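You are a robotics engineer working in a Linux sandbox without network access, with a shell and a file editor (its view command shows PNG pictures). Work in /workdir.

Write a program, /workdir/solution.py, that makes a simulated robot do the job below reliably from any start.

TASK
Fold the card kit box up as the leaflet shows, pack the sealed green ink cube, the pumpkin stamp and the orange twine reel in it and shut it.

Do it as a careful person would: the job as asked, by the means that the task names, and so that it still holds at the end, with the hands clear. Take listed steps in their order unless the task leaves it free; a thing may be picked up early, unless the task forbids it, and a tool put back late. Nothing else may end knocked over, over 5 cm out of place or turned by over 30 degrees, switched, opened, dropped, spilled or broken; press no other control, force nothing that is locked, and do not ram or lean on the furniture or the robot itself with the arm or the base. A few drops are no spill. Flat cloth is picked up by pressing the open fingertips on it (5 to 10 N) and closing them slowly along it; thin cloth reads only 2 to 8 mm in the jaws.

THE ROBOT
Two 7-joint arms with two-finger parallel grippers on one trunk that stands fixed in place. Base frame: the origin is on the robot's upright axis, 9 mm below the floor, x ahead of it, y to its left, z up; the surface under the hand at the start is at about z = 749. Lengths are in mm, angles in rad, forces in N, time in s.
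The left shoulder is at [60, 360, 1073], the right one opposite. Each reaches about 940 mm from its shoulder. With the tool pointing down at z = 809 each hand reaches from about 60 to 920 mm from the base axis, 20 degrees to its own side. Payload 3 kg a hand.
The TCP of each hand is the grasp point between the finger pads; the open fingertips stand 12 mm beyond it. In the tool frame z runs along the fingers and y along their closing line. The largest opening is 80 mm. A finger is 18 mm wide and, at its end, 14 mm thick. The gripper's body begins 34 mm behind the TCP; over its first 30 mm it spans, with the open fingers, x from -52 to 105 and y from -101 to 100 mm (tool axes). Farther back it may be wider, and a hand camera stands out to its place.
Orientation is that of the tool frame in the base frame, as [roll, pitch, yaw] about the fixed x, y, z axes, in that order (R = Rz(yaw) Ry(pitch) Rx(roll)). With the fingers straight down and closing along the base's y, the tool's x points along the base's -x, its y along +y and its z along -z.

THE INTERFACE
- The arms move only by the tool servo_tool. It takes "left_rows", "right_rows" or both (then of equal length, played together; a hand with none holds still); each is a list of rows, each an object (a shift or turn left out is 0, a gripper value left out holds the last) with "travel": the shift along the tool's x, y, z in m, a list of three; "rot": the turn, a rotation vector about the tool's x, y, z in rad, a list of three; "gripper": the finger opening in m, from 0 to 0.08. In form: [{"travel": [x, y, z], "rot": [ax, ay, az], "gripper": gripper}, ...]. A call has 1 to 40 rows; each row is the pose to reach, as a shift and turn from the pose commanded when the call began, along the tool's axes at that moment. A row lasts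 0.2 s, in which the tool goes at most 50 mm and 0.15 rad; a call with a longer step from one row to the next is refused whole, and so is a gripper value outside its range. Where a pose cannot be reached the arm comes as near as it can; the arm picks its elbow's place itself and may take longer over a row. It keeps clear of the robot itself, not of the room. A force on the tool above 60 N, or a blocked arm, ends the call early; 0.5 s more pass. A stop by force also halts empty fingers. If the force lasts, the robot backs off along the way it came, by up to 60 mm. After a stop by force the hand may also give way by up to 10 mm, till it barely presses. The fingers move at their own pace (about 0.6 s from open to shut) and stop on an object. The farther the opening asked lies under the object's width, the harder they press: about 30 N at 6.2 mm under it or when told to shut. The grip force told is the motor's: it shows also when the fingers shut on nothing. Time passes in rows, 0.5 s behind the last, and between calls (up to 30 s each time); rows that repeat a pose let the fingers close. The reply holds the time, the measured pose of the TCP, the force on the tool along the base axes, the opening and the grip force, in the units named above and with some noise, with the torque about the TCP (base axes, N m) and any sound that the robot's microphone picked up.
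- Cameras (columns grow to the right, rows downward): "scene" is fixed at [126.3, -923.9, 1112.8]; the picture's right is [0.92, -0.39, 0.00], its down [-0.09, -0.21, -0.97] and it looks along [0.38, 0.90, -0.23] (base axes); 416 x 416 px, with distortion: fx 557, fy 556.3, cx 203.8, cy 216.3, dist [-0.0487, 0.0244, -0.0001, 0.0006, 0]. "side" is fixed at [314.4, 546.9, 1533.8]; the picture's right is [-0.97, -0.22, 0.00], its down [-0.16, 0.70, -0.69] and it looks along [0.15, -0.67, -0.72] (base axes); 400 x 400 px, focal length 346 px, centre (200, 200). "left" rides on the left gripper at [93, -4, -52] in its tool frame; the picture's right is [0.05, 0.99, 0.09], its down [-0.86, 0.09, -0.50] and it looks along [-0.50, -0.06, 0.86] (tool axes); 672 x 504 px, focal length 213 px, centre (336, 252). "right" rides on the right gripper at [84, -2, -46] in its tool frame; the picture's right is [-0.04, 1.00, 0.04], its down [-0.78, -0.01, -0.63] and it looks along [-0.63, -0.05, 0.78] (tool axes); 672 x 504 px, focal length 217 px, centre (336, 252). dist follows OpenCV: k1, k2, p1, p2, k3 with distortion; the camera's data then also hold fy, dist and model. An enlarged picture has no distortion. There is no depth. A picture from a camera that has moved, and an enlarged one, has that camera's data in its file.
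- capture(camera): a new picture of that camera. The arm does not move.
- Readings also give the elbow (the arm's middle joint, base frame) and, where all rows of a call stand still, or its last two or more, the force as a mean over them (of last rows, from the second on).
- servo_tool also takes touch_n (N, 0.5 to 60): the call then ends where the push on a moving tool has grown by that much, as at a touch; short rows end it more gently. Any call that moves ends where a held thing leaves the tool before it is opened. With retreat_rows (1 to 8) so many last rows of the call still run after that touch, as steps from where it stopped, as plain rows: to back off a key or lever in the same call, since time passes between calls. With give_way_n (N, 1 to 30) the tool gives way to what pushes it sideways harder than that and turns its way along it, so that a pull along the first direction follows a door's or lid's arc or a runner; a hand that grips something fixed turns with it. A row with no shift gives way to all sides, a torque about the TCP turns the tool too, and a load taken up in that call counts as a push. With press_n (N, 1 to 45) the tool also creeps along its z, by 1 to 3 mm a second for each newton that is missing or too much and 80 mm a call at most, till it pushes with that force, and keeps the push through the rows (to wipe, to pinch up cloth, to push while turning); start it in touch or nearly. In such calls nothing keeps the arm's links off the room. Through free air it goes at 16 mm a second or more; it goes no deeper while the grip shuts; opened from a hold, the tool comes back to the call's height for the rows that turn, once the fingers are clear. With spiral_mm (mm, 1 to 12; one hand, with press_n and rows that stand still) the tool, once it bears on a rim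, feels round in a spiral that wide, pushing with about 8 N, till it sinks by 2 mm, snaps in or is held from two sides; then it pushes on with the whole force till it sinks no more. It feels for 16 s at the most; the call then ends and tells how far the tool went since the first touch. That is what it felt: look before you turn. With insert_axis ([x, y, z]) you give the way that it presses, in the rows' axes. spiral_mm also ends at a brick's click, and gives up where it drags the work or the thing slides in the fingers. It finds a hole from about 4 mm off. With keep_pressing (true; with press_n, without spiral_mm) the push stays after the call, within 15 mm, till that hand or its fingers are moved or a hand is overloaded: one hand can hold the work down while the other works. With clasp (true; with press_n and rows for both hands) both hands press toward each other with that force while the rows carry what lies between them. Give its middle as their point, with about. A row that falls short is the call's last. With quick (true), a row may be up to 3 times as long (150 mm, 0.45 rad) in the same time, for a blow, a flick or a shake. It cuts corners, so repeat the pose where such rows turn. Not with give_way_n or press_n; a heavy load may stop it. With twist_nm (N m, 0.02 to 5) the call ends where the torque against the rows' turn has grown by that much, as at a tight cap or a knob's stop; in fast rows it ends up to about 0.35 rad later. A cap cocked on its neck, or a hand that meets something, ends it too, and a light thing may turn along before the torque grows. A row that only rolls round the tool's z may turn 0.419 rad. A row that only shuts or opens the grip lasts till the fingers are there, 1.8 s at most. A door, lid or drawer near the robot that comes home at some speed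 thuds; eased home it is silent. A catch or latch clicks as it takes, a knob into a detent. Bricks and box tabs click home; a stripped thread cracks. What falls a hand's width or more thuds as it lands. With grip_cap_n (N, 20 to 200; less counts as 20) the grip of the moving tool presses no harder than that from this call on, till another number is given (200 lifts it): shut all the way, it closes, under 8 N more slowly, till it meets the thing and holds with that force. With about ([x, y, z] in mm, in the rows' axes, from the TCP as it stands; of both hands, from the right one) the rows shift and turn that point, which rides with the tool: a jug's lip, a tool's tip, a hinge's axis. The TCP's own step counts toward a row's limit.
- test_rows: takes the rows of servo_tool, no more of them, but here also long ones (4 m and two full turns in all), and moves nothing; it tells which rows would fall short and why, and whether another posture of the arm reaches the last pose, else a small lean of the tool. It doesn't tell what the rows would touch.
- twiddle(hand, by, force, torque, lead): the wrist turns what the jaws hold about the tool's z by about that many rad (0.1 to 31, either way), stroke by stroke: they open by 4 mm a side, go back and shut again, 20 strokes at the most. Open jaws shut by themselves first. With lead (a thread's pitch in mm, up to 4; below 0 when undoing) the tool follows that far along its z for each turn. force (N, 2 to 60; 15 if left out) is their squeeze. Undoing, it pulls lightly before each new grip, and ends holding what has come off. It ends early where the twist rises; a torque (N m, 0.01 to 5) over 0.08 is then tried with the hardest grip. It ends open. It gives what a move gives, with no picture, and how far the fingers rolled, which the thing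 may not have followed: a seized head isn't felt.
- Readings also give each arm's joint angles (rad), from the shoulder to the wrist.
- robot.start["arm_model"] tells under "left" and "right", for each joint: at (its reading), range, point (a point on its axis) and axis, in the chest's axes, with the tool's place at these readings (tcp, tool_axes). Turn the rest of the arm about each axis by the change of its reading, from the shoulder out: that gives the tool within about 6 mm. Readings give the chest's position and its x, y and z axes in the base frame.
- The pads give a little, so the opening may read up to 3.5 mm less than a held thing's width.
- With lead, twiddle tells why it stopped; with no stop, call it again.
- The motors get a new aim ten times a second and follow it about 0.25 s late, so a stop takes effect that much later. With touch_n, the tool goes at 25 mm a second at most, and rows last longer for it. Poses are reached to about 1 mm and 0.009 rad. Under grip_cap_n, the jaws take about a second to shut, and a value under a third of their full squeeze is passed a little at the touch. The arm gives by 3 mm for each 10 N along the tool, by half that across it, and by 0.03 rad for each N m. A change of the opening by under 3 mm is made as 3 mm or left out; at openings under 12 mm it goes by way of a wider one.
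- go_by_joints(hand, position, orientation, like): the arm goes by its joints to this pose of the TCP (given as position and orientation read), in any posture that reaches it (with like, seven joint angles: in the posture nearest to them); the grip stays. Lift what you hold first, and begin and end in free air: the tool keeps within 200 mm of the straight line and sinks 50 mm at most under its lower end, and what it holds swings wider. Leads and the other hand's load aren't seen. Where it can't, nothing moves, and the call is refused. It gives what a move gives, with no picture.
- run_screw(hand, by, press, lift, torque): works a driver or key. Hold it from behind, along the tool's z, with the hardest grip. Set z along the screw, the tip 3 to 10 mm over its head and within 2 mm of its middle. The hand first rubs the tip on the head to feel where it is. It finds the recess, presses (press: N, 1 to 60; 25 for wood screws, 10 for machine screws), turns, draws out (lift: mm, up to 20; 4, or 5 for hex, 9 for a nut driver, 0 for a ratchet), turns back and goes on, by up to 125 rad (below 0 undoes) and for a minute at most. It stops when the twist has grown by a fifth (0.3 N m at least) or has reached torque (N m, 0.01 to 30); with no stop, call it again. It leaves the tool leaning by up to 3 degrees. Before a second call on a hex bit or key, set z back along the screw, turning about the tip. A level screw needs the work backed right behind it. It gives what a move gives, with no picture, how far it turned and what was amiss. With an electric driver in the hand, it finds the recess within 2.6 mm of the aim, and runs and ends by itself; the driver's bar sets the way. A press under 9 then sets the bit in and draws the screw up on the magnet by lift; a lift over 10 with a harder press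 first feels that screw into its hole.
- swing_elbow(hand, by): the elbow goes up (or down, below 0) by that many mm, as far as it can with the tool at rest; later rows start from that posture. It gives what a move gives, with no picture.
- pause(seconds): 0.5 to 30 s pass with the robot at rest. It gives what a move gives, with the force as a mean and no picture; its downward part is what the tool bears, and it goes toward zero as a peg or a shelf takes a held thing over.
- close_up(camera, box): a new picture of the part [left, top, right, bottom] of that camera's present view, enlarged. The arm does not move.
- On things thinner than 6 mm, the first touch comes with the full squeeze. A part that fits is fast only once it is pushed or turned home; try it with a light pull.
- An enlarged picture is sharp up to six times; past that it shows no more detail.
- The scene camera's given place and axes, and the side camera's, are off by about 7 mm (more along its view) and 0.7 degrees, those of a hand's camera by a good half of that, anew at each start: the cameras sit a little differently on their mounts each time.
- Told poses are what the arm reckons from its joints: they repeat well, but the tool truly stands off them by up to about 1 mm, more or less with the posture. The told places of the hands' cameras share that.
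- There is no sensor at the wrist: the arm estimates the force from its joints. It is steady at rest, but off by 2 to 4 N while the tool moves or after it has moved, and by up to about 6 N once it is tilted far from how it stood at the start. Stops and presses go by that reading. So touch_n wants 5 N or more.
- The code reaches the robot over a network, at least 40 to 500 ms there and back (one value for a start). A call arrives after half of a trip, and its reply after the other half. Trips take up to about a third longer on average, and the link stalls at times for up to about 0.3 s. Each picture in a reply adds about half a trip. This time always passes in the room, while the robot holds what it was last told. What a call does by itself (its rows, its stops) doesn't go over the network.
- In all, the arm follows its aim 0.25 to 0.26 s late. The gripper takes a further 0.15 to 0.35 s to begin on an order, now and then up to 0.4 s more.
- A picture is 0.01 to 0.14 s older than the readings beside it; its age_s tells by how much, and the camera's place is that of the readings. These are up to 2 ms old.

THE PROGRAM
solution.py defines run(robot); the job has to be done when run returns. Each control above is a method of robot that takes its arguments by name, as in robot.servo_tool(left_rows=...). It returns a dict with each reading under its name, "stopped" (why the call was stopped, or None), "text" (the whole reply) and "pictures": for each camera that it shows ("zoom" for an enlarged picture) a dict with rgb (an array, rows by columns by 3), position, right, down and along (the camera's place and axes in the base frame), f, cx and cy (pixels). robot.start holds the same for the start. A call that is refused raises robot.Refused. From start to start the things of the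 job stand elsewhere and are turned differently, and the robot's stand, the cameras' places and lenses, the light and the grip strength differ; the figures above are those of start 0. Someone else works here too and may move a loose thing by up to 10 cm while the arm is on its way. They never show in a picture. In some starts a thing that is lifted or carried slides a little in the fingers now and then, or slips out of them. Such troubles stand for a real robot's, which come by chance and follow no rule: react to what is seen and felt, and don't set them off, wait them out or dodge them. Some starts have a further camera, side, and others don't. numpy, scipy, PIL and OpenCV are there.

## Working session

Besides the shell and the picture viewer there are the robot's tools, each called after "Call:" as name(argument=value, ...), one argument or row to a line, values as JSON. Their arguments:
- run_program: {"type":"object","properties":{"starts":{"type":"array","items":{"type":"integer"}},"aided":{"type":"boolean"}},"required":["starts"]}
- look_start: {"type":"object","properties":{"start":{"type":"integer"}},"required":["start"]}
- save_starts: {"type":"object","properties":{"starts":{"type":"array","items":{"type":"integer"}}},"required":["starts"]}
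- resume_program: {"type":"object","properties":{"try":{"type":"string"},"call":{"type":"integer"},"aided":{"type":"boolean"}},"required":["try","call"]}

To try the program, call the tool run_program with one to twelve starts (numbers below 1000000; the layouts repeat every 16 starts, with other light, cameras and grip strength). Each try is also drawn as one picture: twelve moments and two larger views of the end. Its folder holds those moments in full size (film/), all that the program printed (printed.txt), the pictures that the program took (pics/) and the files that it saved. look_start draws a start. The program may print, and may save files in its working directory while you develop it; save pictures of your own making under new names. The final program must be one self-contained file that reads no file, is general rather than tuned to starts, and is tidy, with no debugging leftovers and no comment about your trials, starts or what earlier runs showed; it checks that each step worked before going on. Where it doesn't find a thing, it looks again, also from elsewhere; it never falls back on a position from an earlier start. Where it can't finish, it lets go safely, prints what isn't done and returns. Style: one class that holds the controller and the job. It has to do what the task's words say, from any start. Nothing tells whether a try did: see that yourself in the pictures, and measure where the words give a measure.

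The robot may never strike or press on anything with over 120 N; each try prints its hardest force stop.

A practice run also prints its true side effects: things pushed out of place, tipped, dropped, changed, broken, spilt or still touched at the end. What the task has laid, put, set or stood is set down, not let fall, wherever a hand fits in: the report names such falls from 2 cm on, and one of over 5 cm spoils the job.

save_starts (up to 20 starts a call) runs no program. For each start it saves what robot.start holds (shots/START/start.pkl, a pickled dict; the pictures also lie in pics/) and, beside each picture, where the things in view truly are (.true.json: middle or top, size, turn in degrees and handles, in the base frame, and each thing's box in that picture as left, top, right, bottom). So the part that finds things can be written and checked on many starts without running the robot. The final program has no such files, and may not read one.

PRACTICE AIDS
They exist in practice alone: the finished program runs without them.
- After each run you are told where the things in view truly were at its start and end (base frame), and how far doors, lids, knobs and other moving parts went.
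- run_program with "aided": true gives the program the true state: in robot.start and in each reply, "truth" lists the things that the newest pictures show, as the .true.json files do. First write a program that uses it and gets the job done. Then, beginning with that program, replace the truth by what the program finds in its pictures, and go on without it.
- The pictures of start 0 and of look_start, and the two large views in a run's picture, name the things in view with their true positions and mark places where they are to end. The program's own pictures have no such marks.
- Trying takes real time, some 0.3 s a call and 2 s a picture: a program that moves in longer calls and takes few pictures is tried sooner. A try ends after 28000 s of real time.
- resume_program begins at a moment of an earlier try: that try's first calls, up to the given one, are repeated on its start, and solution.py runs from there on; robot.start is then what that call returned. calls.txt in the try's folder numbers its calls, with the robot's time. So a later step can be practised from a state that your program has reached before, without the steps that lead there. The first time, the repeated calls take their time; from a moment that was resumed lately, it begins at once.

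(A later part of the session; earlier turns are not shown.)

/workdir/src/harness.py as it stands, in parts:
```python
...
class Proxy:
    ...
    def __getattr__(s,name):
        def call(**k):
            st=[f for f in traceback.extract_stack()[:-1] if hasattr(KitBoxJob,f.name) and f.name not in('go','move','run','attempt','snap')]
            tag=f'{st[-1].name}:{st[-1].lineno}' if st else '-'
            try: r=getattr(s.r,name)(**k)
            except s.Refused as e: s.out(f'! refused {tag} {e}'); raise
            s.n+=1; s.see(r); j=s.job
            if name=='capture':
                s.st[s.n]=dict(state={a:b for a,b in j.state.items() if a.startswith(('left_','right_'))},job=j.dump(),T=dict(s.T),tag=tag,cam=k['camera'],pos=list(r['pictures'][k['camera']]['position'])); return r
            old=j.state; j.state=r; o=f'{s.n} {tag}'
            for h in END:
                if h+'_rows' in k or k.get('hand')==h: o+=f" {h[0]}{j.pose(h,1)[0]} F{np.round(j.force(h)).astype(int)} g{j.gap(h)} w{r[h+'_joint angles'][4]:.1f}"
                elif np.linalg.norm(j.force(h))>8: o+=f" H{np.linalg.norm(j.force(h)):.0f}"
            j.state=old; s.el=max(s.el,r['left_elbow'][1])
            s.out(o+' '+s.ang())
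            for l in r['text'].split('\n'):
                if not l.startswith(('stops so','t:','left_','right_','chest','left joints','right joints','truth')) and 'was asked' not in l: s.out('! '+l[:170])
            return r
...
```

Call:
run_program(
  starts=[16,17,20,22,23,24,25,26],
  aided=true,
)

```text
start 16: the program ran to its end; ended at 444 s after 271 calls; force stops 3, the hardest at 124 N; side effects: kit box is still touched; kit box right side is still touched; picture: runs/073_start16/film.png
truly, at the start (base frame, mm): card kit box middle [541.0, -25.0, 750.0], turned 88.0 degrees; sealed green ink cube middle [331.0, -232.0, 762.0], turned -106.0 degrees; card kit box inside top [539.0, -25.0, 752.0], turned 88.0 degrees; pumpkin stamp middle [395.0, -218.0, 765.0], turned 114.0 degrees; orange twine reel middle [465.0, -275.0, 766.0], turned -67.0 degrees; kit goods tray middle [404.0, -236.0, 754.0], turned 66.0 degrees; card kit box right lid wing middle [372.0, 68.0, 750.0], turned to 0.0 degrees (shut 90.0, open 0.0); card kit box right back ear middle [458.0, 75.0, 750.0], turned to 0.0 degrees (shut 90.0, open 0.0); card kit box lid middle [372.0, -19.0, 750.0], turned to -0.0 degrees (shut 90.0, open 0.0); card kit box back wall middle [454.0, -22.0, 750.0], turned to -0.0 degrees (shut 90.0, open 0.0); card kit box left side middle [537.0, -122.0, 750.0], turned to 0.0 degrees (shut 90.0, open 0.0); card kit box left back ear middle [451.0, -119.0, 750.0], turned to 0.0 degrees (shut 90.0, open 0.0); card kit box lid flap middle [294.0, -16.0, 750.0], turned to 0.0 degrees (shut 90.0, open 0.0); card kit box right side middle [544.0, 72.0, 750.0], turned to 0.0 degrees (shut 90.0, open 0.0); card kit box left front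 ear middle [626.0, -126.0, 750.0], turned to -0.0 degrees (shut 90.0, open 0.0); card kit box left lid wing middle [366.0, -106.0, 750.0], turned to 0.0 degrees (shut 90.0, open 0.0)
truly, at the end (base frame, mm): card kit box middle [464.0, 140.0, 750.0], turned 2.0 degrees; sealed green ink cube middle [331.0, -232.0, 762.0], turned -106.0 degrees; card kit box inside top [464.0, 142.0, 752.0], turned 2.0 degrees; pumpkin stamp middle [395.0, -218.0, 765.0], turned 114.0 degrees; orange twine reel middle [465.0, -275.0, 766.0], turned -67.0 degrees; card kit box right side middle [548.0, 142.0, 769.0], turned to 69.1 degrees (shut 90.0, open 0.0); card kit box right back ear middle [527.0, 217.0, 776.0], turned to 58.2 degrees (shut 90.0, open 0.0); card kit box inner wall middle [467.0, 17.0, 774.0], turned to 31.1 degrees (shut 90.0, open 0.0); card kit box left front ear middle [399.0, 62.0, 779.0], turned to 60.2 degrees (shut 90.0, open 0.0); card kit box front wall middle [466.0, 53.0, 752.0], turned to 3.9 degrees (shut 90.0, open 0.0); card kit box wall top middle [467.0, 29.0, 755.0], turned to 25.7 degrees (shut 90.0, open 0.0); card kit box back wall middle [461.0, 227.0, 750.0], turned to 0.1 degrees (shut 90.0, open 0.0); card kit box right front ear middle [529.0, 65.0, 777.0], turned to 59.6 degrees (shut 90.0, open 0.0); card kit box left side middle [377.0, 137.0, 768.0], turned to 60.8 degrees (shut 90.0, open 0.0); card kit box left back ear middle [393.0, 213.0, 778.0], turned to 58.2 degrees (shut 90.0, open 0.0); card kit box right lid wing middle [546.0, 314.0, 750.0], turned to 0.0 degrees (shut 90.0, open 0.0)
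truly, parts that move: card kit box right lid wing turns from 90 (shut) to 0 (open) degrees: 0 at the start, 0 to 0 on the way, 0 at the end; card kit box right back ear turns from 90 (shut) to 0 (open) degrees: 0 at the start, 0 to 109.7 on the way, 58.2 at the end; card kit box lid turns from 90 (shut) to 0 (open) degrees: -0 at the start, -0.1 to -0 on the way, -0 at the end; card kit box back wall turns from 90 (shut) to 0 (open) degrees: -0 at the start, -0 to 0.3 on the way, 0.1 at the end; card kit box left side turns from 90 (shut) to 0 (open) degrees: 0 at the start, 0 to 114.5 on the way, 60.8 at the end; card kit box left back ear turns from 90 (shut) to 0 (open) degrees: 0 at the start, 0 to 110.3 on the way, 58.2 at the end; card kit box lid flap turns from 90 (shut) to 0 (open) degrees: 0 at the start, 0 to 0.1 on the way, 0.1 at the end; card kit box right side turns from 90 (shut) to 0 (open) degrees: 0 at the start, 0 to 115.3 on the way, 69.1 at the end
fold_side: the far side stands at 1 degrees
fold_front: stopped in row 12 (left hand): the force on the tool passed its limit at 108 N (the readings are from after the stop); the commanded pose is now the measured one
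fold_front: stopped in row 13 (left hand): the force on the tool passed its limit at 124 N (the readings are from after the stop); the commanded pose is now the measured one
fold_front: stopped in row 13 (left hand): the force on the tool passed its limit at 60 N (the readings are from after the stop); the commanded pose is now the measured one

start 17: the program ran to its end; ended at 324 s after 192 calls; force stops 3, the hardest at 111 N; side effects: kit box is still touched; kit box right side is still touched; picture: runs/073_start17/film.png
truly, at the start (base frame, mm): card kit box middle [438.0, 200.0, 737.0], turned 0.0 degrees; sealed green ink cube middle [403.0, -104.0, 750.0], turned -125.0 degrees; card kit box inside top [438.0, 202.0, 738.0], turned 0.0 degrees; pumpkin stamp middle [492.0, -105.0, 751.0], turned 155.0 degrees; orange twine reel middle [568.0, -84.0, 752.0], turned -177.0 degrees; card kit box right side middle [535.0, 199.0, 737.0], turned to 0.0 degrees (shut 90.0, open 0.0); card kit box right back ear middle [535.0, 286.0, 737.0], turned to 0.0 degrees (shut 90.0, open 0.0); card kit box back wall middle [438.0, 287.0, 737.0], turned to -0.0 degrees (shut 90.0, open 0.0); card kit box right front ear middle [535.0, 111.0, 737.0], turned to -0.0 degrees (shut 90.0, open 0.0); card kit box front wall middle [438.0, 113.0, 737.0], turned to -0.0 degrees (shut 90.0, open 0.0); card kit box wall top middle [438.0, 89.0, 737.0], turned to -0.0 degrees (shut 90.0, open 0.0); card kit box inner wall middle [437.0, 65.0, 737.0], turned to 0.0 degrees (shut 90.0, open 0.0); card kit box left side middle [341.0, 200.0, 737.0], turned to 0.0 degrees (shut 90.0, open 0.0); kit goods tray middle [489.0, -88.0, 741.0], turned -98.0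 degrees; card kit box left back ear middle [342.0, 287.0, 737.0], turned to 0.0 degrees (shut 90.0, open 0.0); card kit box right lid wing middle [526.0, 371.0, 737.0], turned to 0.0 degrees (shut 90.0, open 0.0)
truly, at the end (base frame, mm): card kit box middle [416.0, 178.0, 737.0], turned 3.0 degrees; sealed green ink cube middle [403.0, -104.0, 750.0], turned -125.0 degrees; card kit box inside top [416.0, 180.0, 738.0], turned 3.0 degrees; pumpkin stamp middle [492.0, -105.0, 751.0], turned 155.0 degrees; orange twine reel middle [568.0, -84.0, 752.0], turned -177.0 degrees; card kit box right side middle [497.0, 182.0, 757.0], turned to 75.6 degrees (shut 90.0, open 0.0); card kit box front wall middle [420.0, 91.0, 738.0], turned to 3.5 degrees (shut 90.0, open 0.0); card kit box right back ear middle [474.0, 255.0, 762.0], turned to 60.4 degrees (shut 90.0, open 0.0); card kit box right front ear middle [479.0, 104.0, 762.0], turned to 59.8 degrees (shut 90.0, open 0.0); card kit box wall top middle [421.0, 68.0, 742.0], turned to 39.8 degrees (shut 90.0, open 0.0); card kit box back wall middle [412.0, 265.0, 737.0], turned to 0.0 degrees (shut 90.0, open 0.0); card kit box inner wall middle [421.0, 53.0, 760.0], turned to 8.6 degrees (shut 90.0, open 0.0); card kit box left front ear middle [352.0, 99.0, 766.0], turned to 59.5 degrees (shut 90.0, open 0.0); card kit box left side middle [329.0, 174.0, 755.0], turned to 60.4 degrees (shut 90.0, open 0.0); card kit box left back ear middle [344.0, 249.0, 765.0], turned to 60.4 degrees (shut 90.0, open 0.0); card kit box lid middle [408.0, 347.0, 737.0], turned to -0.0 degrees (shut 90.0, open 0.0)
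truly, parts that move: card kit box right side turns from 90 (shut) to 0 (open) degrees: 0 at the start, 0 to 114.3 on the way, 75.6 at the end; card kit box right back ear turns from 90 (shut) to 0 (open) degrees: 0 at the start, 0 to 111.7 on the way, 60.4 at the end; card kit box back wall turns from 90 (shut) to 0 (open) degrees: -0 at the start, -0 to 0.1 on the way, 0 at the end; card kit box right front ear turns from 90 (shut) to 0 (open) degrees: -0 at the start, -0 to 112.5 on the way, 59.8 at the end; card kit box front wall turns from 90 (shut) to 0 (open) degrees: -0 at the start, -0 to 4.2 on the way, 3.5 at the end; card kit box wall top turns from 90 (shut) to 0 (open) degrees: -0 at the start, -0 to 55.3 on the way, 39.8 at the end; card kit box inner wall turns from 90 (shut) to 0 (open) degrees: 0 at the start, 0 to 23 on the way, 8.6 at the end; card kit box left side turns from 90 (shut) to 0 (open) degrees: 0 at the start, 0 to 113.8 on the way, 60.4 at the end
fold_front: stopped in row 14 (left hand): the force on the tool passed its limit at 111 N (the readings are from after the stop); the commanded pose is now the measured one
fold_front: stopped in row 13 (left hand): the force on the tool passed its limit at 84 N (the readings are from after the stop); the commanded pose is now the measured one
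fold_front: stopped in row 7 (left hand): the force on the tool passed its limit at 81 N (the readings are from after the stop) (hand on the other arm); the commanded pose is now the measured one

start 20: the program ran to its end; ended at 515 s after 282 calls; force stops 1, the hardest at 60 N; side effects: none; picture: runs/073_start20/film.png
truly, at the start (base frame, mm): card kit box middle [537.0, 111.0, 732.0], turned 101.0 degrees; sealed green ink cube middle [485.0, -103.0, 746.0], turned -83.0 degrees; card kit box inside top [535.0, 110.0, 733.0], turned 101.0 degrees; pumpkin stamp middle [493.0, -178.0, 746.0], turned -174.0 degrees; orange twine reel middle [526.0, -267.0, 747.0], turned -63.0 degrees; card kit box back wall middle [452.0, 94.0, 732.0], turned to -0.0 degrees (shut 90.0, open 0.0); card kit box left side middle [556.0, 16.0, 732.0], turned to 0.0 degrees (shut 90.0, open 0.0); card kit box front wall middle [623.0, 128.0, 732.0], turned to -0.0 degrees (shut 90.0, open 0.0); card kit box right side middle [518.0, 206.0, 732.0], turned to 0.0 degrees (shut 90.0, open 0.0); card kit box wall top middle [646.0, 133.0, 732.0], turned to -0.0 degrees (shut 90.0, open 0.0); card kit box left back ear middle [471.0, -1.0, 732.0], turned to 0.0 degrees (shut 90.0, open 0.0); card kit box left front ear middle [643.0, 33.0, 732.0], turned to -0.0 degrees (shut 90.0, open 0.0); card kit box right back ear middle [433.0, 189.0, 732.0], turned to 0.0 degrees (shut 90.0, open 0.0); card kit box inner wall middle [669.0, 137.0, 732.0], turned to -0.0 degrees (shut 90.0, open 0.0); card kit box right front ear middle [605.0, 223.0, 732.0], turned to -0.0 degrees (shut 90.0, open 0.0); card kit box lid middle [371.0, 78.0, 732.0], turned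 to -0.0 degrees (shut 90.0, open 0.0)
truly, at the end (base frame, mm): card kit box middle [513.0, 249.0, 732.0], turned 3.0 degrees; sealed green ink cube middle [485.0, -103.0, 746.0], turned -83.0 degrees; card kit box inside top [513.0, 251.0, 733.0], turned 3.0 degrees; pumpkin stamp middle [493.0, -178.0, 746.0], turned -174.0 degrees; orange twine reel middle [526.0, -267.0, 747.0], turned -63.0 degrees; card kit box inner wall middle [519.0, 142.0, 768.0], turned to 36.1 degrees (shut 90.0, open 0.0); card kit box wall top middle [519.0, 141.0, 745.0], turned to 45.7 degrees (shut 90.0, open 0.0); card kit box front wall middle [518.0, 163.0, 737.0], turned to 14.1 degrees (shut 90.0, open 0.0); card kit box left front ear middle [450.0, 169.0, 760.0], turned to 60.1 degrees (shut 90.0, open 0.0); card kit box right back ear middle [577.0, 328.0, 759.0], turned to 59.1 degrees (shut 90.0, open 0.0); card kit box right front ear middle [584.0, 177.0, 760.0], turned to 60.4 degrees (shut 90.0, open 0.0); card kit box back wall middle [508.0, 336.0, 732.0], turned to -0.2 degrees (shut 90.0, open 0.0); card kit box left back ear middle [440.0, 320.0, 759.0], turned to 59.1 degrees (shut 90.0, open 0.0); card kit box lid middle [503.0, 418.0, 732.0], turned to 0.1 degrees (shut 90.0, open 0.0); card kit box right side middle [599.0, 254.0, 750.0], turned to 60.8 degrees (shut 90.0, open 0.0); card kit box right lid wing middle [590.0, 426.0, 732.0], turned to 0.3 degrees (shut 90.0, open 0.0)
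truly, parts that move: card kit box back wall turns from 90 (shut) to 0 (open) degrees: -0 at the start, -0.7 to 0.7 on the way, -0.2 at the end; card kit box left side turns from 90 (shut) to 0 (open) degrees: 0 at the start, 0 to 113.8 on the way, 60.4 at the end; card kit box front wall turns from 90 (shut) to 0 (open) degrees: -0 at the start, -0.1 to 91.1 on the way, 14.1 at the end; card kit box right side turns from 90 (shut) to 0 (open) degrees: 0 at the start, 0 to 113.9 on the way, 60.8 at the end; card kit box wall top turns from 90 (shut) to 0 (open) degrees: -0 at the start, -0 to 90.6 on the way, 45.7 at the end; card kit box left back ear turns from 90 (shut) to 0 (open) degrees: 0 at the start, 0 to 111.4 on the way, 59.1 at the end; card kit box left front ear turns from 90 (shut) to 0 (open) degrees: -0 at the start, -0 to 113.1 on the way, 60.1 at the end; card kit box right back ear turns from 90 (shut) to 0 (open) degrees: 0 at the start, 0 to 111.7 on the way, 59.1 at the end
fold_front: stopped in row 13 (left hand): the force on the tool passed its limit at 60 N (the readings are from after the stop); the commanded pose is now the measured one
fold_front: the tabs did not click into their slots
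fold_front: the tabs did not click into their slots

start 22: the program ran to its end; ended at 559 s after 353 calls; force stops 2, the hardest at 68 N; side effects: kit box roll is still touched; kit box lid is still touched; picture: runs/073_start22/film.png
truly, at the start (base frame, mm): card kit box middle [590.0, 144.0, 737.0], turned 73.0 degrees; sealed green ink cube middle [547.0, -152.0, 749.0], turned 78.0 degrees; card kit box inside top [589.0, 144.0, 738.0], turned 73.0 degrees; pumpkin stamp middle [629.0, -154.0, 751.0], turned 32.0 degrees; orange twine reel middle [705.0, -152.0, 752.0], turned 168.0 degrees; card kit box right side middle [619.0, 237.0, 737.0], turned to 0.0 degrees (shut 90.0, open 0.0); card kit box right back ear middle [536.0, 262.0, 737.0], turned to 0.0 degrees (shut 90.0, open 0.0); kit goods tray middle [638.0, -133.0, 740.0], turned 85.0 degrees; card kit box right front ear middle [704.0, 210.0, 737.0], turned to -0.0 degrees (shut 90.0, open 0.0); card kit box back wall middle [507.0, 170.0, 737.0], turned to -0.0 degrees (shut 90.0, open 0.0); card kit box front wall middle [674.0, 118.0, 737.0], turned to -0.0 degrees (shut 90.0, open 0.0); card kit box right lid wing middle [452.0, 278.0, 737.0], turned to 0.0 degrees (shut 90.0, open 0.0); card kit box wall top middle [697.0, 111.0, 737.0], turned to -0.0 degrees (shut 90.0, open 0.0); card kit box inner wall middle [719.0, 104.0, 737.0], turned to 0.0 degrees (shut 90.0, open 0.0); card kit box lid middle [429.0, 194.0, 737.0], turned to -0.0 degrees (shut 90.0, open 0.0); card kit box left side middle [562.0, 51.0, 737.0], turned to 0.0 degrees (shut 90.0, open 0.0)
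truly, at the end (base frame, mm): card kit box middle [521.0, 112.0, 737.0], turned 0.0 degrees; sealed green ink cube middle [547.0, -152.0, 749.0], turned 78.0 degrees; pumpkin stamp middle [629.0, -154.0, 751.0], turned 32.0 degrees; orange twine reel middle [705.0, -152.0, 752.0], turned 168.0 degrees; card kit box lid flap middle [522.0, 355.0, 752.0], turned to 40.2 degrees (shut 90.0, open 0.0); card kit box wall top middle [521.0, 49.0, 778.0], turned to 81.4 degrees (shut 90.0, open 0.0); card kit box front wall middle [521.0, 45.0, 757.0], turned to 89.3 degrees (shut 90.0, open 0.0); card kit box inner wall middle [521.0, 52.0, 759.0], turned to 97.5 degrees (shut 90.0, open 0.0); card kit box right front ear middle [573.0, 49.0, 758.0], turned to 89.5 degrees (shut 90.0, open 0.0); card kit box left front ear middle [470.0, 49.0, 758.0], turned to 89.5 degrees (shut 90.0, open 0.0); card kit box lid middle [522.0, 281.0, 740.0], turned to -0.3 degrees (shut 90.0, open 0.0); card kit box left lid wing middle [434.0, 284.0, 740.0], turned to 0.2 degrees (shut 90.0, open 0.0); card kit box right lid wing middle [609.0, 284.0, 740.0], turned to 0.2 degrees (shut 90.0, open 0.0); card kit box right side middle [598.0, 112.0, 757.0], turned to 88.5 degrees (shut 90.0, open 0.0); card kit box left side middle [444.0, 112.0, 757.0], turned to 88.5 degrees (shut 90.0, open 0.0); card kit box back wall middle [521.0, 199.0, 737.0], turned to 1.8 degrees (shut 90.0, open 0.0)
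truly, parts that move: card kit box right side turns from 90 (shut) to 0 (open) degrees: 0 at the start, 0 to 111.2 on the way, 88.5 at the end; card kit box right back ear turns from 90 (shut) to 0 (open) degrees: 0 at the start, 0 to 163.2 on the way, 86.9 at the end; card kit box right front ear turns from 90 (shut) to 0 (open) degrees: -0 at the start, -0 to 110.5 on the way, 89.5 at the end; card kit box back wall turns from 90 (shut) to 0 (open) degrees: -0 at the start, -0.3 to 2.5 on the way, 1.8 at the end; card kit box front wall turns from 90 (shut) to 0 (open) degrees: -0 at the start, -0 to 90.7 on the way, 89.3 at the end; card kit box right lid wing turns from 90 (shut) to 0 (open) degrees: 0 at the start, 0 to 0.2 on the way, 0.2 at the end; card kit box wall top turns from 90 (shut) to 0 (open) degrees: -0 at the start, -0 to 96.9 on the way, 81.4 at the end; card kit box inner wall turns from 90 (shut) to 0 (open) degrees: 0 at the start, -12.3 to 108.3 on the way, 97.5 at the end
fold_front: stopped in row 13 (left hand): the force on the tool passed its limit at 68 N (the readings are from after the stop); the commanded pose is now the measured one
crease_back_wall: stopped in row 9 (left hand): the force on the tool passed its limit at 60 N (the readings are from after the stop); the commanded pose is now the measured one
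crease_back_wall: the edge of the card was not felt
crease_back_wall: the edge of the card was not felt

start 23: the program ran to its end; ended at 668 s after 411 calls; force stops 1, the hardest at 60 N; side effects: none; picture: runs/073_start23/film.png
truly, at the start (base frame, mm): card kit box middle [606.0, 121.0, 734.0], turned 53.0 degrees; sealed green ink cube middle [575.0, -110.0, 748.0], turned -85.0 degrees; card kit box inside top [604.0, 122.0, 735.0], turned 53.0 degrees; pumpkin stamp middle [515.0, -134.0, 749.0], turned -27.0 degrees; orange twine reel middle [437.0, -148.0, 750.0], turned 137.0 degrees; kit goods tray middle [528.0, -145.0, 738.0], turned -72.0 degrees; card kit box right lid wing middle [520.0, 294.0, 734.0], turned to 0.0 degrees (shut 90.0, open 0.0); card kit box lid middle [470.0, 223.0, 734.0], turned to -0.0 degrees (shut 90.0, open 0.0); card kit box right back ear middle [594.0, 251.0, 734.0], turned to 0.0 degrees (shut 90.0, open 0.0); card kit box back wall middle [536.0, 174.0, 734.0], turned to -0.0 degrees (shut 90.0, open 0.0); card kit box lid flap middle [408.0, 269.0, 734.0], turned to 0.0 degrees (shut 90.0, open 0.0); card kit box right side middle [664.0, 199.0, 734.0], turned to 0.0 degrees (shut 90.0, open 0.0); card kit box left lid wing middle [416.0, 154.0, 734.0], turned to 0.0 degrees (shut 90.0, open 0.0); card kit box left back ear middle [478.0, 96.0, 734.0], turned to 0.0 degrees (shut 90.0, open 0.0); card kit box left side middle [548.0, 44.0, 734.0], turned to 0.0 degrees (shut 90.0, open 0.0); card kit box right front ear middle [735.0, 146.0, 734.0], turned to -0.0 degrees (shut 90.0, open 0.0)
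truly, at the end (base frame, mm): card kit box middle [525.0, 146.0, 734.0], turned -7.0 degrees; card kit box inside top [525.0, 148.0, 735.0], turned -7.0 degrees; pumpkin stamp middle [484.0, 140.0, 747.0], turned -7.0 degrees; orange twine reel middle [564.0, 135.0, 749.0], turned 67.0 degrees; card kit box wall top middle [517.0, 83.0, 775.0], turned to 80.9 degrees (shut 90.0, open 0.0); card kit box lid flap middle [518.0, 92.0, 761.0], turned to 92.1 degrees (shut 90.0, open 0.0); card kit box inner wall middle [518.0, 87.0, 756.0], turned to 98.0 degrees (shut 90.0, open 0.0); card kit box front wall middle [517.0, 79.0, 754.0], turned to 89.3 degrees (shut 90.0, open 0.0); card kit box lid middle [525.0, 152.0, 776.0], turned to 91.2 degrees (shut 90.0, open 0.0); card kit box left front ear middle [466.0, 89.0, 755.0], turned to 89.5 degrees (shut 90.0, open 0.0); card kit box right front ear middle [568.0, 77.0, 755.0], turned to 89.5 degrees (shut 90.0, open 0.0); card kit box left lid wing middle [453.0, 158.0, 761.0], turned to 87.0 degrees (shut 90.0, open 0.0); card kit box right lid wing middle [597.0, 141.0, 761.0], turned to 87.0 degrees (shut 90.0, open 0.0); card kit box left side middle [448.0, 155.0, 754.0], turned to 88.8 degrees (shut 90.0, open 0.0); card kit box right side middle [601.0, 137.0, 754.0], turned to 88.8 degrees (shut 90.0, open 0.0); card kit box back wall middle [532.0, 213.0, 754.0], turned to 87.8 degrees (shut 90.0, open 0.0)
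truly, parts that move: card kit box right lid wing turns from 90 (shut) to 0 (open) degrees: 0 at the start, 0 to 91.6 on the way, 87 at the end; card kit box lid turns from 90 (shut) to 0 (open) degrees: -0 at the start, -1.8 to 91.2 on the way, 91.2 at the end; card kit box right back ear turns from 90 (shut) to 0 (open) degrees: 0 at the start, 0 to 161.8 on the way, 90.5 at the end; card kit box back wall turns from 90 (shut) to 0 (open) degrees: -0 at the start, -0.3 to 91.1 on the way, 87.8 at the end; card kit box lid flap turns from 90 (shut) to 0 (open) degrees: 0 at the start, -0.8 to 170.9 on the way, 92.1 at the end; card kit box right side turns from 90 (shut) to 0 (open) degrees: 0 at the start, 0 to 114.6 on the way, 88.8 at the end; card kit box left lid wing turns from 90 (shut) to 0 (open) degrees: 0 at the start, 0 to 89.3 on the way, 87 at the end; card kit box left back ear turns from 90 (shut) to 0 (open) degrees: 0 at the start, 0 to 163.1 on the way, 90.5 at the end
lay_out: stopped in row 4 (left hand): the force on the tool passed its limit at 60 N (the readings are from after the stop); the commanded pose is now the measured one
The box is folded, packed and shut.

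start 24: the program ran to its end; ended at 644 s after 364 calls; force stops 1, the hardest at 89 N; side effects: none; picture: runs/073_start24/film.png
truly, at the start (base frame, mm): card kit box middle [489.0, 222.0, 734.0], turned 147.0 degrees; sealed green ink cube middle [346.0, -113.0, 748.0], turned 110.0 degrees; card kit box inside top [488.0, 221.0, 735.0], turned 147.0 degrees; pumpkin stamp middle [431.0, -100.0, 749.0], turned 163.0 degrees; orange twine reel middle [527.0, -76.0, 750.0], turned 121.0 degrees; card kit box wall top middle [549.0, 315.0, 734.0], turned to -0.0 degrees (shut 90.0, open 0.0); card kit box front wall middle [536.0, 295.0, 734.0], turned to -0.0 degrees (shut 90.0, open 0.0); card kit box inner wall middle [562.0, 335.0, 734.0], turned to 0.0 degrees (shut 90.0, open 0.0); card kit box left front ear middle [618.0, 244.0, 734.0], turned to -0.0 degrees (shut 90.0, open 0.0); card kit box left side middle [570.0, 169.0, 734.0], turned to 0.0 degrees (shut 90.0, open 0.0); card kit box right front ear middle [456.0, 349.0, 734.0], turned to -0.0 degrees (shut 90.0, open 0.0); kit box leaflet middle [840.0, 238.0, 865.0], turned -101.0 degrees; card kit box right side middle [407.0, 275.0, 734.0], turned to 0.0 degrees (shut 90.0, open 0.0); card kit box back wall middle [441.0, 149.0, 734.0], turned to -0.0 degrees (shut 90.0, open 0.0); kit goods tray middle [442.0, -103.0, 738.0], turned -77.0 degrees; card kit box left back ear middle [523.0, 97.0, 734.0], turned to 0.0 degrees (shut 90.0, open 0.0)
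truly, at the end (base frame, mm): card kit box middle [476.0, 309.0, 734.0], turned 3.0 degrees; sealed green ink cube middle [346.0, -113.0, 748.0], turned 110.0 degrees; card kit box inside top [476.0, 310.0, 736.0], turned 3.0 degrees; pumpkin stamp middle [431.0, -100.0, 749.0], turned 163.0 degrees; orange twine reel middle [527.0, -76.0, 750.0], turned 121.0 degrees; card kit box inner wall middle [482.0, 196.0, 774.0], turned to 11.1 degrees (shut 90.0, open 0.0); card kit box wall top middle [482.0, 202.0, 751.0], turned to 47.0 degrees (shut 90.0, open 0.0); card kit box front wall middle [481.0, 223.0, 741.0], turned to 19.3 degrees (shut 90.0, open 0.0); card kit box left front ear middle [414.0, 229.0, 763.0], turned to 60.8 degrees (shut 90.0, open 0.0); card kit box right front ear middle [548.0, 236.0, 763.0], turned to 59.4 degrees (shut 90.0, open 0.0); card kit box right back ear middle [540.0, 387.0, 762.0], turned to 59.8 degrees (shut 90.0, open 0.0); card kit box back wall middle [471.0, 396.0, 734.0], turned to -0.2 degrees (shut 90.0, open 0.0); card kit box left back ear middle [403.0, 379.0, 762.0], turned to 60.7 degrees (shut 90.0, open 0.0); card kit box lid middle [466.0, 478.0, 734.0], turned to 0.2 degrees (shut 90.0, open 0.0); card kit box right lid wing middle [553.0, 485.0, 734.0], turned to 0.0 degrees (shut 90.0, open 0.0); card kit box right side middle [562.0, 314.0, 752.0], turned to 60.4 degrees (shut 90.0, open 0.0)
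truly, parts that move: card kit box wall top turns from 90 (shut) to 0 (open) degrees: -0 at the start, -0 to 94.3 on the way, 47 at the end; card kit box front wall turns from 90 (shut) to 0 (open) degrees: -0 at the start, -0 to 90.6 on the way, 19.3 at the end; card kit box inner wall turns from 90 (shut) to 0 (open) degrees: 0 at the start, -10.3 to 32 on the way, 11.1 at the end; card kit box left front ear turns from 90 (shut) to 0 (open) degrees: -0 at the start, -0 to 114.6 on the way, 60.8 at the end; card kit box left side turns from 90 (shut) to 0 (open) degrees: 0 at the start, 0 to 116 on the way, 61.7 at the end; card kit box right front ear turns from 90 (shut) to 0 (open) degrees: -0 at the start, -0 to 111.9 on the way, 59.4 at the end; card kit box right side turns from 90 (shut) to 0 (open) degrees: 0 at the start, 0 to 113.5 on the way, 60.4 at the end; card kit box back wall turns from 90 (shut) to 0 (open) degrees: -0 at the start, -1.2 to 3.1 on the way, -0.2 at the end
lay_out: a pose was out of reach
fold_side: the near side stands at 5 degrees
fold_side: the far side stands at -0 degrees
fold_front: the tabs did not click into their slots
fold_front: stopped in row 2 (left hand): the force on the tool passed its limit at 89 N (the readings are from after the stop); the commanded pose is now the measured one
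fold_front: the tabs did not click into their slots

start 25: the program ran to its end; ended at 577 s after 304 calls; force stops 0; side effects: none; picture: runs/073_start25/film.png
truly, at the start (base frame, mm): card kit box middle [621.0, 130.0, 736.0], turned -90.0 degrees; sealed green ink cube middle [604.0, -118.0, 748.0], turned -161.0 degrees; card kit box inside top [623.0, 130.0, 737.0], turned -90.0 degrees; pumpkin stamp middle [670.0, -144.0, 750.0], turned 156.0 degrees; orange twine reel middle [737.0, -171.0, 751.0], turned -106.0 degrees; card kit box left front ear middle [533.0, 228.0, 736.0], turned to -0.0 degrees (shut 90.0, open 0.0); card kit box front wall middle [534.0, 131.0, 736.0], turned to -0.0 degrees (shut 90.0, open 0.0); card kit box wall top middle [510.0, 131.0, 736.0], turned to -0.0 degrees (shut 90.0, open 0.0); card kit box inner wall middle [486.0, 131.0, 736.0], turned to 0.0 degrees (shut 90.0, open 0.0); card kit box left side middle [622.0, 227.0, 736.0], turned to 0.0 degrees (shut 90.0, open 0.0); card kit box right front ear middle [532.0, 34.0, 736.0], turned to -0.0 degrees (shut 90.0, open 0.0); card kit box right side middle [620.0, 33.0, 736.0], turned to 0.0 degrees (shut 90.0, open 0.0); card kit box left back ear middle [708.0, 227.0, 736.0], turned to 0.0 degrees (shut 90.0, open 0.0); card kit box back wall middle [708.0, 130.0, 736.0], turned to -0.0 degrees (shut 90.0, open 0.0); card kit box right back ear middle [707.0, 33.0, 736.0], turned to 0.0 degrees (shut 90.0, open 0.0); card kit box left lid wing middle [793.0, 216.0, 736.0], turned to 0.0 degrees (shut 90.0, open 0.0)
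truly, at the end (base frame, mm): card kit box middle [603.0, 294.0, 736.0], turned 1.0 degrees; sealed green ink cube middle [604.0, -118.0, 748.0], turned -161.0 degrees; card kit box inside top [603.0, 296.0, 737.0], turned 1.0 degrees; pumpkin stamp middle [670.0, -144.0, 750.0], turned 156.0 degrees; orange twine reel middle [737.0, -171.0, 751.0], turned -106.0 degrees; card kit box inner wall middle [606.0, 178.0, 766.0], turned to 66.7 degrees (shut 90.0, open 0.0); card kit box wall top middle [606.0, 184.0, 746.0], turned to 0.5 degrees (shut 90.0, open 0.0); card kit box left front ear middle [531.0, 212.0, 763.0], turned to 46.0 degrees (shut 90.0, open 0.0); card kit box front wall middle [605.0, 207.0, 740.0], turned to 13.2 degrees (shut 90.0, open 0.0); card kit box left back ear middle [529.0, 368.0, 764.0], turned to 58.1 degrees (shut 90.0, open 0.0); card kit box back wall middle [602.0, 381.0, 736.0], turned to -0.3 degrees (shut 90.0, open 0.0); card kit box right back ear middle [672.0, 371.0, 764.0], turned to 57.2 degrees (shut 90.0, open 0.0); card kit box right front ear middle [673.0, 219.0, 765.0], turned to 59.1 degrees (shut 90.0, open 0.0); card kit box lid middle [600.0, 463.0, 736.0], turned to 0.1 degrees (shut 90.0, open 0.0); card kit box left side middle [514.0, 292.0, 752.0], turned to 52.9 degrees (shut 90.0, open 0.0); card kit box right side middle [691.0, 296.0, 753.0], turned to 58.3 degrees (shut 90.0, open 0.0)
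truly, parts that move: card kit box left front ear turns from 90 (shut) to 0 (open) degrees: -0 at the start, -0 to 114.1 on the way, 46 at the end; card kit box front wall turns from 90 (shut) to 0 (open) degrees: -0 at the start, -0 to 90.7 on the way, 13.2 at the end; card kit box wall top turns from 90 (shut) to 0 (open) degrees: -0 at the start, -29.4 to 90.7 on the way, 0.5 at the end; card kit box inner wall turns from 90 (shut) to 0 (open) degrees: 0 at the start, -11.9 to 117.2 on the way, 66.7 at the end; card kit box left side turns from 90 (shut) to 0 (open) degrees: 0 at the start, 0 to 115 on the way, 52.9 at the end; card kit box right front ear turns from 90 (shut) to 0 (open) degrees: -0 at the start, -0 to 111.7 on the way, 59.1 at the end; card kit box right side turns from 90 (shut) to 0 (open) degrees: 0 at the start, 0 to 110.8 on the way, 58.3 at the end; card kit box left back ear turns from 90 (shut) to 0 (open) degrees: 0 at the start, 0 to 110.4 on the way, 58.1 at the end
fold_front: the tabs did not click into their slots
fold_front: the tabs did not click into their slots
fold_front: the tabs did not click into their slots

start 26: the program ran to its end; ended at 965 s after 517 calls; force stops 0; side effects: kit twine was dropped, not set down; orange twine reel was let fall 6 cm into its place; picture: runs/073_start26/film.png
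truly, at the start (base frame, mm): card kit box middle [600.0, 180.0, 747.0], turned 26.0 degrees; sealed green ink cube middle [521.0, -90.0, 762.0], turned 108.0 degrees; card kit box inside top [600.0, 182.0, 749.0], turned 26.0 degrees; pumpkin stamp middle [598.0, -62.0, 762.0], turned -78.0 degrees; orange twine reel middle [657.0, -84.0, 763.0], turned -161.0 degrees; card kit box left lid wing middle [446.0, 295.0, 747.0], turned to 0.0 degrees (shut 90.0, open 0.0); card kit box left back ear middle [475.0, 215.0, 747.0], turned to 0.0 degrees (shut 90.0, open 0.0); card kit box lid middle [525.0, 332.0, 747.0], turned to -0.0 degrees (shut 90.0, open 0.0); card kit box back wall middle [562.0, 258.0, 747.0], turned to -0.0 degrees (shut 90.0, open 0.0); card kit box lid flap middle [491.0, 401.0, 747.0], turned to 0.0 degrees (shut 90.0, open 0.0); card kit box left side middle [513.0, 137.0, 747.0], turned to 0.0 degrees (shut 90.0, open 0.0); card kit box right lid wing middle [602.0, 373.0, 747.0], turned to 0.0 degrees (shut 90.0, open 0.0); kit goods tray middle [608.0, -76.0, 752.0], turned 88.0 degrees; card kit box right back ear middle [649.0, 301.0, 747.0], turned to 0.0 degrees (shut 90.0, open 0.0); card kit box right side middle [688.0, 223.0, 747.0], turned to 0.0 degrees (shut 90.0, open 0.0); card kit box left front ear middle [553.0, 57.0, 747.0], turned to -0.0 degrees (shut 90.0, open 0.0)
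truly, at the end (base frame, mm): card kit box middle [503.0, 175.0, 747.0], turned -3.0 degrees; sealed green ink cube middle [503.0, 202.0, 760.0], turned 178.0 degrees; card kit box inside top [503.0, 177.0, 749.0], turned -3.0 degrees; pumpkin stamp middle [464.0, 168.0, 761.0], turned -3.0 degrees; orange twine reel middle [537.0, 133.0, 762.0], turned 145.0 degrees; card kit box lid flap middle [500.0, 119.0, 792.0], turned to 96.2 degrees (shut 90.0, open 0.0); card kit box wall top middle [499.0, 111.0, 789.0], turned to 84.9 degrees (shut 90.0, open 0.0); card kit box front wall middle [499.0, 108.0, 768.0], turned to 89.3 degrees (shut 90.0, open 0.0); card kit box inner wall middle [500.0, 115.0, 769.0], turned to 94.0 degrees (shut 90.0, open 0.0); card kit box lid middle [503.0, 180.0, 798.0], turned to 80.3 degrees (shut 90.0, open 0.0); card kit box left front ear middle [448.0, 115.0, 769.0], turned to 89.5 degrees (shut 90.0, open 0.0); card kit box right front ear middle [551.0, 109.0, 769.0], turned to 89.5 degrees (shut 90.0, open 0.0); card kit box left lid wing middle [430.0, 180.0, 784.0], turned to 86.6 degrees (shut 90.0, open 0.0); card kit box right lid wing middle [576.0, 171.0, 784.0], turned to 86.6 degrees (shut 90.0, open 0.0); card kit box left side middle [426.0, 179.0, 768.0], turned to 88.6 degrees (shut 90.0, open 0.0); card kit box right side middle [580.0, 170.0, 768.0], turned to 88.6 degrees (shut 90.0, open 0.0)
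truly, parts that move: card kit box left lid wing turns from 90 (shut) to 0 (open) degrees: 0 at the start, 0 to 88.8 on the way, 86.6 at the end; card kit box left back ear turns from 90 (shut) to 0 (open) degrees: 0 at the start, 0 to 161 on the way, 90 at the end; card kit box lid turns from 90 (shut) to 0 (open) degrees: -0 at the start, -0 to 80.4 on the way, 80.3 at the end; card kit box back wall turns from 90 (shut) to 0 (open) degrees: -0 at the start, -0.5 to 90.7 on the way, 90.6 at the end; card kit box lid flap turns from 90 (shut) to 0 (open) degrees: 0 at the start, -2.7 to 170.8 on the way, 96.2 at the end; card kit box left side turns from 90 (shut) to 0 (open) degrees: 0 at the start, 0 to 113.8 on the way, 88.6 at the end; card kit box right lid wing turns from 90 (shut) to 0 (open) degrees: 0 at the start, 0 to 93.4 on the way, 86.6 at the end; card kit box right back ear turns from 90 (shut) to 0 (open) degrees: 0 at the start, 0 to 164.3 on the way, 90 at the end
fold_side: the far side stands at 5 degrees
fold_lid_rims: the far wing stands at 4 degrees
fold_lid_rims: the far wing stands at 4 degrees
shut: the lid sprang open again
shut: the front wall is not between the fingers
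shut: the lid does not lie flush
```

```bash
cd /workdir && tmp/c 073 16 'stopped in row' 5 1; tmp/c 073 22 'stopped in row 13' 3 1;  tmp/c 073 20 'stopped in row 13' 3 1; tmp/c 073 17 'stopped in row 14' 3 1; tmp/c 073 23 'stopped in row 4' 3 1
```

```text
== 16
220 play:202 H37 r[-24.5 -132.4 19.9] F[-1 1 0] g60.0 w-1.0 | wt=4 iw=10
221 play:202 H36 r[-24.5 -131.6 20.3] F[-1 0 0] g60.0 w-1.0 |
222 play:202 H37 r[-24.7 -121.2 43.1] F[1 -1 -1] g10.0 w-1.0 | fw=2 wt=15 iw=61
223 play:202 H37 r[-24.9 -125.7 41.8] F[-1 -7 -1] g3.0 w-1.0 | iw=57
224 play:202 r[-25.5 -83.5 79.] F[-1 1 -2] g2.5 w-0.9 | Rs=66 fw=3 wt=18 iw=31 box[502 135 750 2 0]
! stopped in row 12 (left hand):  at 108 N 
== 22
185 play:202 H34 r[-24.3 -120.9 43.9] F[-1 -3 6] g9.9 w-1.0 | fw=3 wt=15 iw=55
186 play:202 H35 r[-24.2 -124.1 42.5] F[-3 -7 6] g2.7 w-1.0 |
187 play:202 r[-27.1 -80.5 79.2] F[-1 -4 0] g2.9 w-0.9 | Rs=83 Ls=57 Rfe=78 fw=42 wt=21 iw=20 box[517 164 738 2 1]
! stopped in row 13 (left hand):  at 68 N 
== 20
190 play:202 H32 r[-25. -121.1 43.2] F[-1 -4 2] g10.2 w-1.0 | fw=4 wt=23 iw=47
191 play:202 H32 r[-24.9 -124.8 42.9] F[-3 -9 2] g2.6 w-1.0 | iw=43
192 play:202 r[-27. -82.3 80.] F[-2 -5 -1] g4.5 w-0.9 | Rs=79 Ls=54 Rfe=79 Lfe=64 fw=53 wt=18 iw=18 box[521 148 732 4 0]
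! stopped in row 13 (left hand):  at 60 N 
== 17
152 play:202 H41 r[-24.4 -120. 43.6] F[3 -4 1] g10.6 w-1.0 | fw=2 wt=50 iw=18 box[471 176 737 3 0]
153 play:202 H40 r[-24.8 -123.3 42.5] F[4 -4 1] g2.9 w-1.0 | Rs=91
154 play:202 r[-25.3 -77.8 81.1] F[1 -2 0] g0.0 w-0.9 | Rs=68 fw=4 wt=37 iw=8 box[458 177 737 3 0]
! stopped in row 14 (left hand):  at 111 N 
== 23
53 play:202 l[-121. 181.4 19.1] F[-2 1 1] g30.4 w0.1 |
54 play:202 l[-120.7 181.3 12.] F[-4 2 10] g30.4 w0.1 |
55 play:202 l[-100.2 187.2 12.1] F[0 4 0] g30.4 w0.1 | box[521 136 734 1 0]
! stopped in row 4 (left hand):  at 60 N 
```

```bash
cd /workdir && sed -i "s/not in('go','move','run'/not in('go','move','play','run'/" src/harness.py && for s in 25 24; do tmp/c 073 $s 'did not click' 29 1 | sed 's/ play:202//' | head -22; done
```

```text
== 25
188 H34 r[-26.3 -67.7 85.3] F[-2 -4 3] g2.9 w-0.9 | Rs=84 Ls=56 Rfe=90 Lfe=90 fw=89 wt=8 iw=-12 box[528 132 736 3 0]
189 H34 r[-25.5 -77. 84.3] F[-1 -1 0] g40.0 w-0.9 | Rfe=85 Lfe=71 fw=61 wt=16 iw=1
190 H34 r[-25.8 -106.9 118.4] F[1 1 0] g80.0 w-0.8 | Rfe=81 Lfe=61 fw=45
~ locate q1.00 err[0.8 1.8 -0.4]
192 H34 r[-82.1 -139.7 54.2] F[0 1 -1] g80.0 w-2.1 |
193 H34 r[-85. -70.9 52.4] F[1 -2 0] g80.0 w-1.9 | Rfe=88 Lfe=86 fw=82 wt=19 iw=3
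194 H34 r[-48.4 -61.8 54.7] F[-3 -5 -1] g80.0 w-1.9 | Ls=92 Rfe=91 Lfe=90 fw=91 wt=23 iw=6
195 H34 r[-40.5 -25.6 45.2] F[-2 -3 6] g80.0 w-1.3 | Rs=87 Rfe=96 wt=78 iw=25
196 l[40.5 24.9 25.9] F[0 1 -1] g80.0 w-1.2 |
197 l[37.6 155.1 115.4] F[1 1 -1] g80.0 w-0.9 | wt=81 iw=23
198 r[ 1.7 -71.5 52.8] F[2 1 4] g80.0 w-1.2 | Rs=89 Ls=89 Rfe=93 wt=91 iw=20 box[534 134 736 4 0]
199 r[ 3. -54.9 39.2] F[2 -3 11] g46.1 w-1.3 | Rfe=90 fw=86 wt=86 iw=17 box[536 127 736 4 0]
200 r[ 3. -61.4 26.9] F[-2 0 4] g31.7 w-1.3 | Rs=77 Ls=77 fw=75 wt=64 iw=20 box[535 133 736 4 0]
! stopped in row 5 (right hand): the held thing left the tool; the commanded pose is now the measured one
201 l[36.9 155.2 115.8] F[1 1 -1] g80.0 w-0.9 |
202 r[ 3.1 -62.5 26.2] F[4 0 9] g29.4 w-1.3 | Rfe=88 Lfe=88 fw=73 iw=24
203 r[ 1.6 -63.1 22.4] F[0 0 3] g16.3 w-1.3 | Ls=78 Rfe=87 fw=79 wt=-15 iw=116 box[533 143 760 3 22]
204 r[ 3.1 -62. 20.6] F[-5 -8 34] g16.3 w-1.3 | wt=-6 iw=112 box[534 144 763 4 24]
205 r[ 3. -61.6 20.5] F[0 -1 2] g16.3 w-1.3 | Ls=80 fw=77
206 r[ 2.4 -62.6 24.1] F[-1 1 6] g28.5 w-1.3 | Rs=73 Ls=73 Rfe=81 Lfe=80 fw=64 wt=18 iw=82 box[533 139 736 4 0]
207 r[ 2.2 -63.6 24.3] F[0 0 7] g18.2 w-1.3 | Rfe=82 Lfe=82 fw=70 wt=-19 iw=114 box[533 141 739 4 3]
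== 24
271 H39 r[-24.8 -132. 20.6] F[-1 0 0] g60.1 w-1.0 |
272 H39 r[-24.8 -120. 43.2] F[-1 -1 0] g10.4 w-1.0 | fw=4 wt=44 iw=23
273 H39 r[-25. -123.1 42.] F[-5 -3 2] g2.9 w-1.0 | wt=45
274 H39 r[-26.3 -67.6 84.1] F[-6 -5 1] g3.2 w-0.9 | Rs=85 Ls=57 Rfe=89 Lfe=89 fw=88 wt=10 iw=-10 box[494 182 734 5 0]
275 H39 r[-24.5 -77.8 83.8] F[-2 0 0] g40.0 w-0.9 | Rfe=85 Lfe=69 fw=58 wt=21 iw=0
276 H39 r[-24.8 -107.4 119.2] F[-2 0 -1] g79.9 w-0.8 | Rfe=82 Lfe=61 fw=45
~ locate q1.00 err[0.4 -0.1 -0.2]
278 H39 r[-82.6 -139.4 54.2] F[-1 0 2] g79.9 w-2.1 |
279 H39 r[-84.8 -70.3 52.] F[-1 -1 0] g79.9 w-1.8 | Rfe=88 Lfe=85 fw=79 wt=26
280 H39 r[-48.2 -61.7 54.8] F[-4 -4 -1] g79.9 w-1.8 | Ls=92 Lfe=90 fw=88 wt=29 iw=3
281 H39 r[-40.1 -24.8 44.8] F[-4 -2 5] g79.9 w-1.3 | Rs=88 Rfe=95 fw=91 wt=84 iw=19
282 l[40.6 25.2 27.3] F[0 0 0] g79.9 w-1.2 | Ls=90 Rfe=90 wt=86 iw=16
283 l[40.8 155.2 116.7] F[1 -1 0] g79.9 w-0.9 |
284 r[ 2.5 -71.4 52.3] F[-3 1 4] g79.9 w-1.2 | wt=94 box[499 183 734 7 0]
285 r[ 3. -54.9 35.1] F[-1 -2 4] g36.0 w-1.3 | Rs=64 Ls=65 Rfe=72 Lfe=71 fw=46 wt=72 iw=6 box[498 205 734 6 0]
286 r[ 3.2 -62.5 23.7] F[-2 0 5] g29.2 w-1.3 | Rs=62 Ls=63 Rfe=69 Lfe=68 fw=24 wt=88 iw=10 box[496 211 734 6 0]
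287 r[ 2.9 -63.1 23.] F[-1 0 3] g2.9 w-1.3 | Rfe=60 Lfe=61 fw=19 wt=75 iw=3 box[497 226 742 5 7]
288 r[ 3. -63.5 14.4] F[-5 -7 23] g2.9 w-1.3 | fw=16 wt=86 box[497 224 752 5 16]
289 r[ 3.1 -63.5 15.2] F[-2 0 4] g2.9 w-1.3 |
290 r[ 2.6 -62.7 23.] F[-1 -1 3] g27.7 w-1.3 | wt=52 box[497 231 735 4 1]
291 r[ 2.6 -62.6 23.1] F[-1 0 3] g2.9 w-1.3 | fw=13 wt=76 box[497 227 735 5 1]
```

```bash
cd /workdir && for s in 23 26; do tmp/c 073 $s 'heard' 17 1 | sed 's/ play:202//'; done
```

```text
== 23
194 H33 r[-25.4 -76.5 84.] F[1 0 -1] g39.8 w-0.9 | Rfe=83 Lfe=63 fw=52 wt=32 iw=4
195 H33 r[-25. -107. 118.9] F[1 0 -1] g80.0 w-0.8 | Rfe=79 Lfe=61 fw=39
~ locate q0.99 err[-0.2 -0.1 -0.4]
197 H33 r[-82.5 -139.1 54.6] F[0 0 -1] g80.0 w-2.1 |
198 H33 r[-85.2 -70.5 52.7] F[-1 -2 -1] g80.0 w-1.9 | Rfe=86 Lfe=84 fw=72 wt=42
199 H33 r[-49. -61.8 54.7] F[-4 -4 0] g80.0 w-1.9 | Ls=90 Rfe=88 Lfe=89 fw=81 wt=44 iw=6
200 H33 r[-40.2 -25.6 45.5] F[-3 -6 8] g80.0 w-1.3 | Rs=88 Ls=92 Rfe=97 fw=91 wt=84 iw=16
201 l[41.1 26.8 26.] F[-1 1 0] g79.6 w-1.2 | wt=86
202 l[40.1 155.8 117.3] F[-4 2 0] g79.6 w-1.0 |
203 r[ 1.9 -71. 53.1] F[-1 1 3] g80.0 w-1.2 | Ls=90 Rfe=93 wt=94 iw=13 box[518 142 734 4 0]
204 r[ 2.6 -54.2 37.1] F[0 -3 7] g36.0 w-1.3 | Rfe=90 wt=98 iw=23 box[520 135 734 3 0]
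205 r[ 2.4 -61.6 31.5] F[1 2 4] g27.8 w-1.3 | iw=47
! stopped in row 4 (right hand): the held thing left the tool; the commanded pose is now the measured one
206 l[39.5 155.2 117.7] F[-4 2 0] g79.6 w-1.0 |
207 r[ 1.9 -62.3 23.3] F[0 2 6] g27.8 w-1.3 | iw=56
208 r[ 3. -63.2 23.1] F[0 0 6] g9.0 w-1.3 | Ls=88 wt=70 iw=110 box[521 140 734 3 0]
209 r[ 3.5 -62.7 17.5] F[-5 -6 31] g9.4 w-1.3 | wt=81 iw=100
! heard: click, click
== 26
212 H40 r[-25.5 -120.1 43.7] F[0 0 0] g9.8 w-1.0 | Rs=88 fw=9 wt=47 iw=11
213 H40 r[-25.5 -121.7 43.] F[2 2 1] g2.9 w-1.0 | wt=48 iw=13
214 H41 r[-26.4 -69.4 83.9] F[-3 -3 -8] g2.9 w-0.9 | Rs=86 Ls=57 Rfe=89 Lfe=88 fw=88 wt=5 iw=-8
215 H40 r[-24.7 -76.9 83.6] F[-1 0 1] g40.0 w-0.9 | Rfe=85 Lfe=70 fw=58 wt=21 iw=1
216 H39 r[-25.2 -107.5 118.4] F[-1 2 1] g80.0 w-0.8 | Rfe=82 Lfe=60 fw=45
~ locate q0.99 err[-0.4 -0.5 0.1]
218 H41 r[-82.2 -139.1 54.] F[0 -1 1] g80.0 w-2.0 | box[509 186 747 3 0]
219 H41 r[-84.9 -70.5 52.5] F[1 -1 -1] g80.0 w-1.8 | Rfe=88 Lfe=84 fw=78 wt=24
220 H40 r[-48.9 -61.7 54.2] F[-3 -2 1] g80.0 w-1.8 | Ls=89 Lfe=89 fw=88 wt=29 iw=3
221 H41 r[-40.1 -25.1 44.] F[-3 -1 5] g80.0 w-1.3 | Rs=90 Rfe=93 fw=91 wt=92 iw=11
222 l[39.4 29.8 27.1] F[1 -2 0] g80.0 w-1.1 | Rfe=90 wt=95
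223 l[40.1 157.9 115.9] F[0 -2 1] g80.0 w-0.9 |
224 r[ 2.6 -70.8 53.1] F[-1 3 6] g80.0 w-1.2 | wt=98 box[514 191 747 7 0]
225 r[ 3.4 -53.9 36.6] F[-1 1 4] g37.1 w-1.3 | iw=24 box[517 182 747 5 0]
226 r[ 3.5 -61.9 24.5] F[1 0 6] g28.6 w-1.3 | iw=49 box[519 178 747 3 0]
227 r[ 2.6 -62.7 23.8] F[-1 0 5] g9.2 w-1.3 | wt=72 iw=108 box[518 187 748 3 0]
228 r[ 3.9 -61.7 16.6] F[-2 -4 26] g9.4 w-1.3 | wt=82 iw=99
! heard: click, click
```

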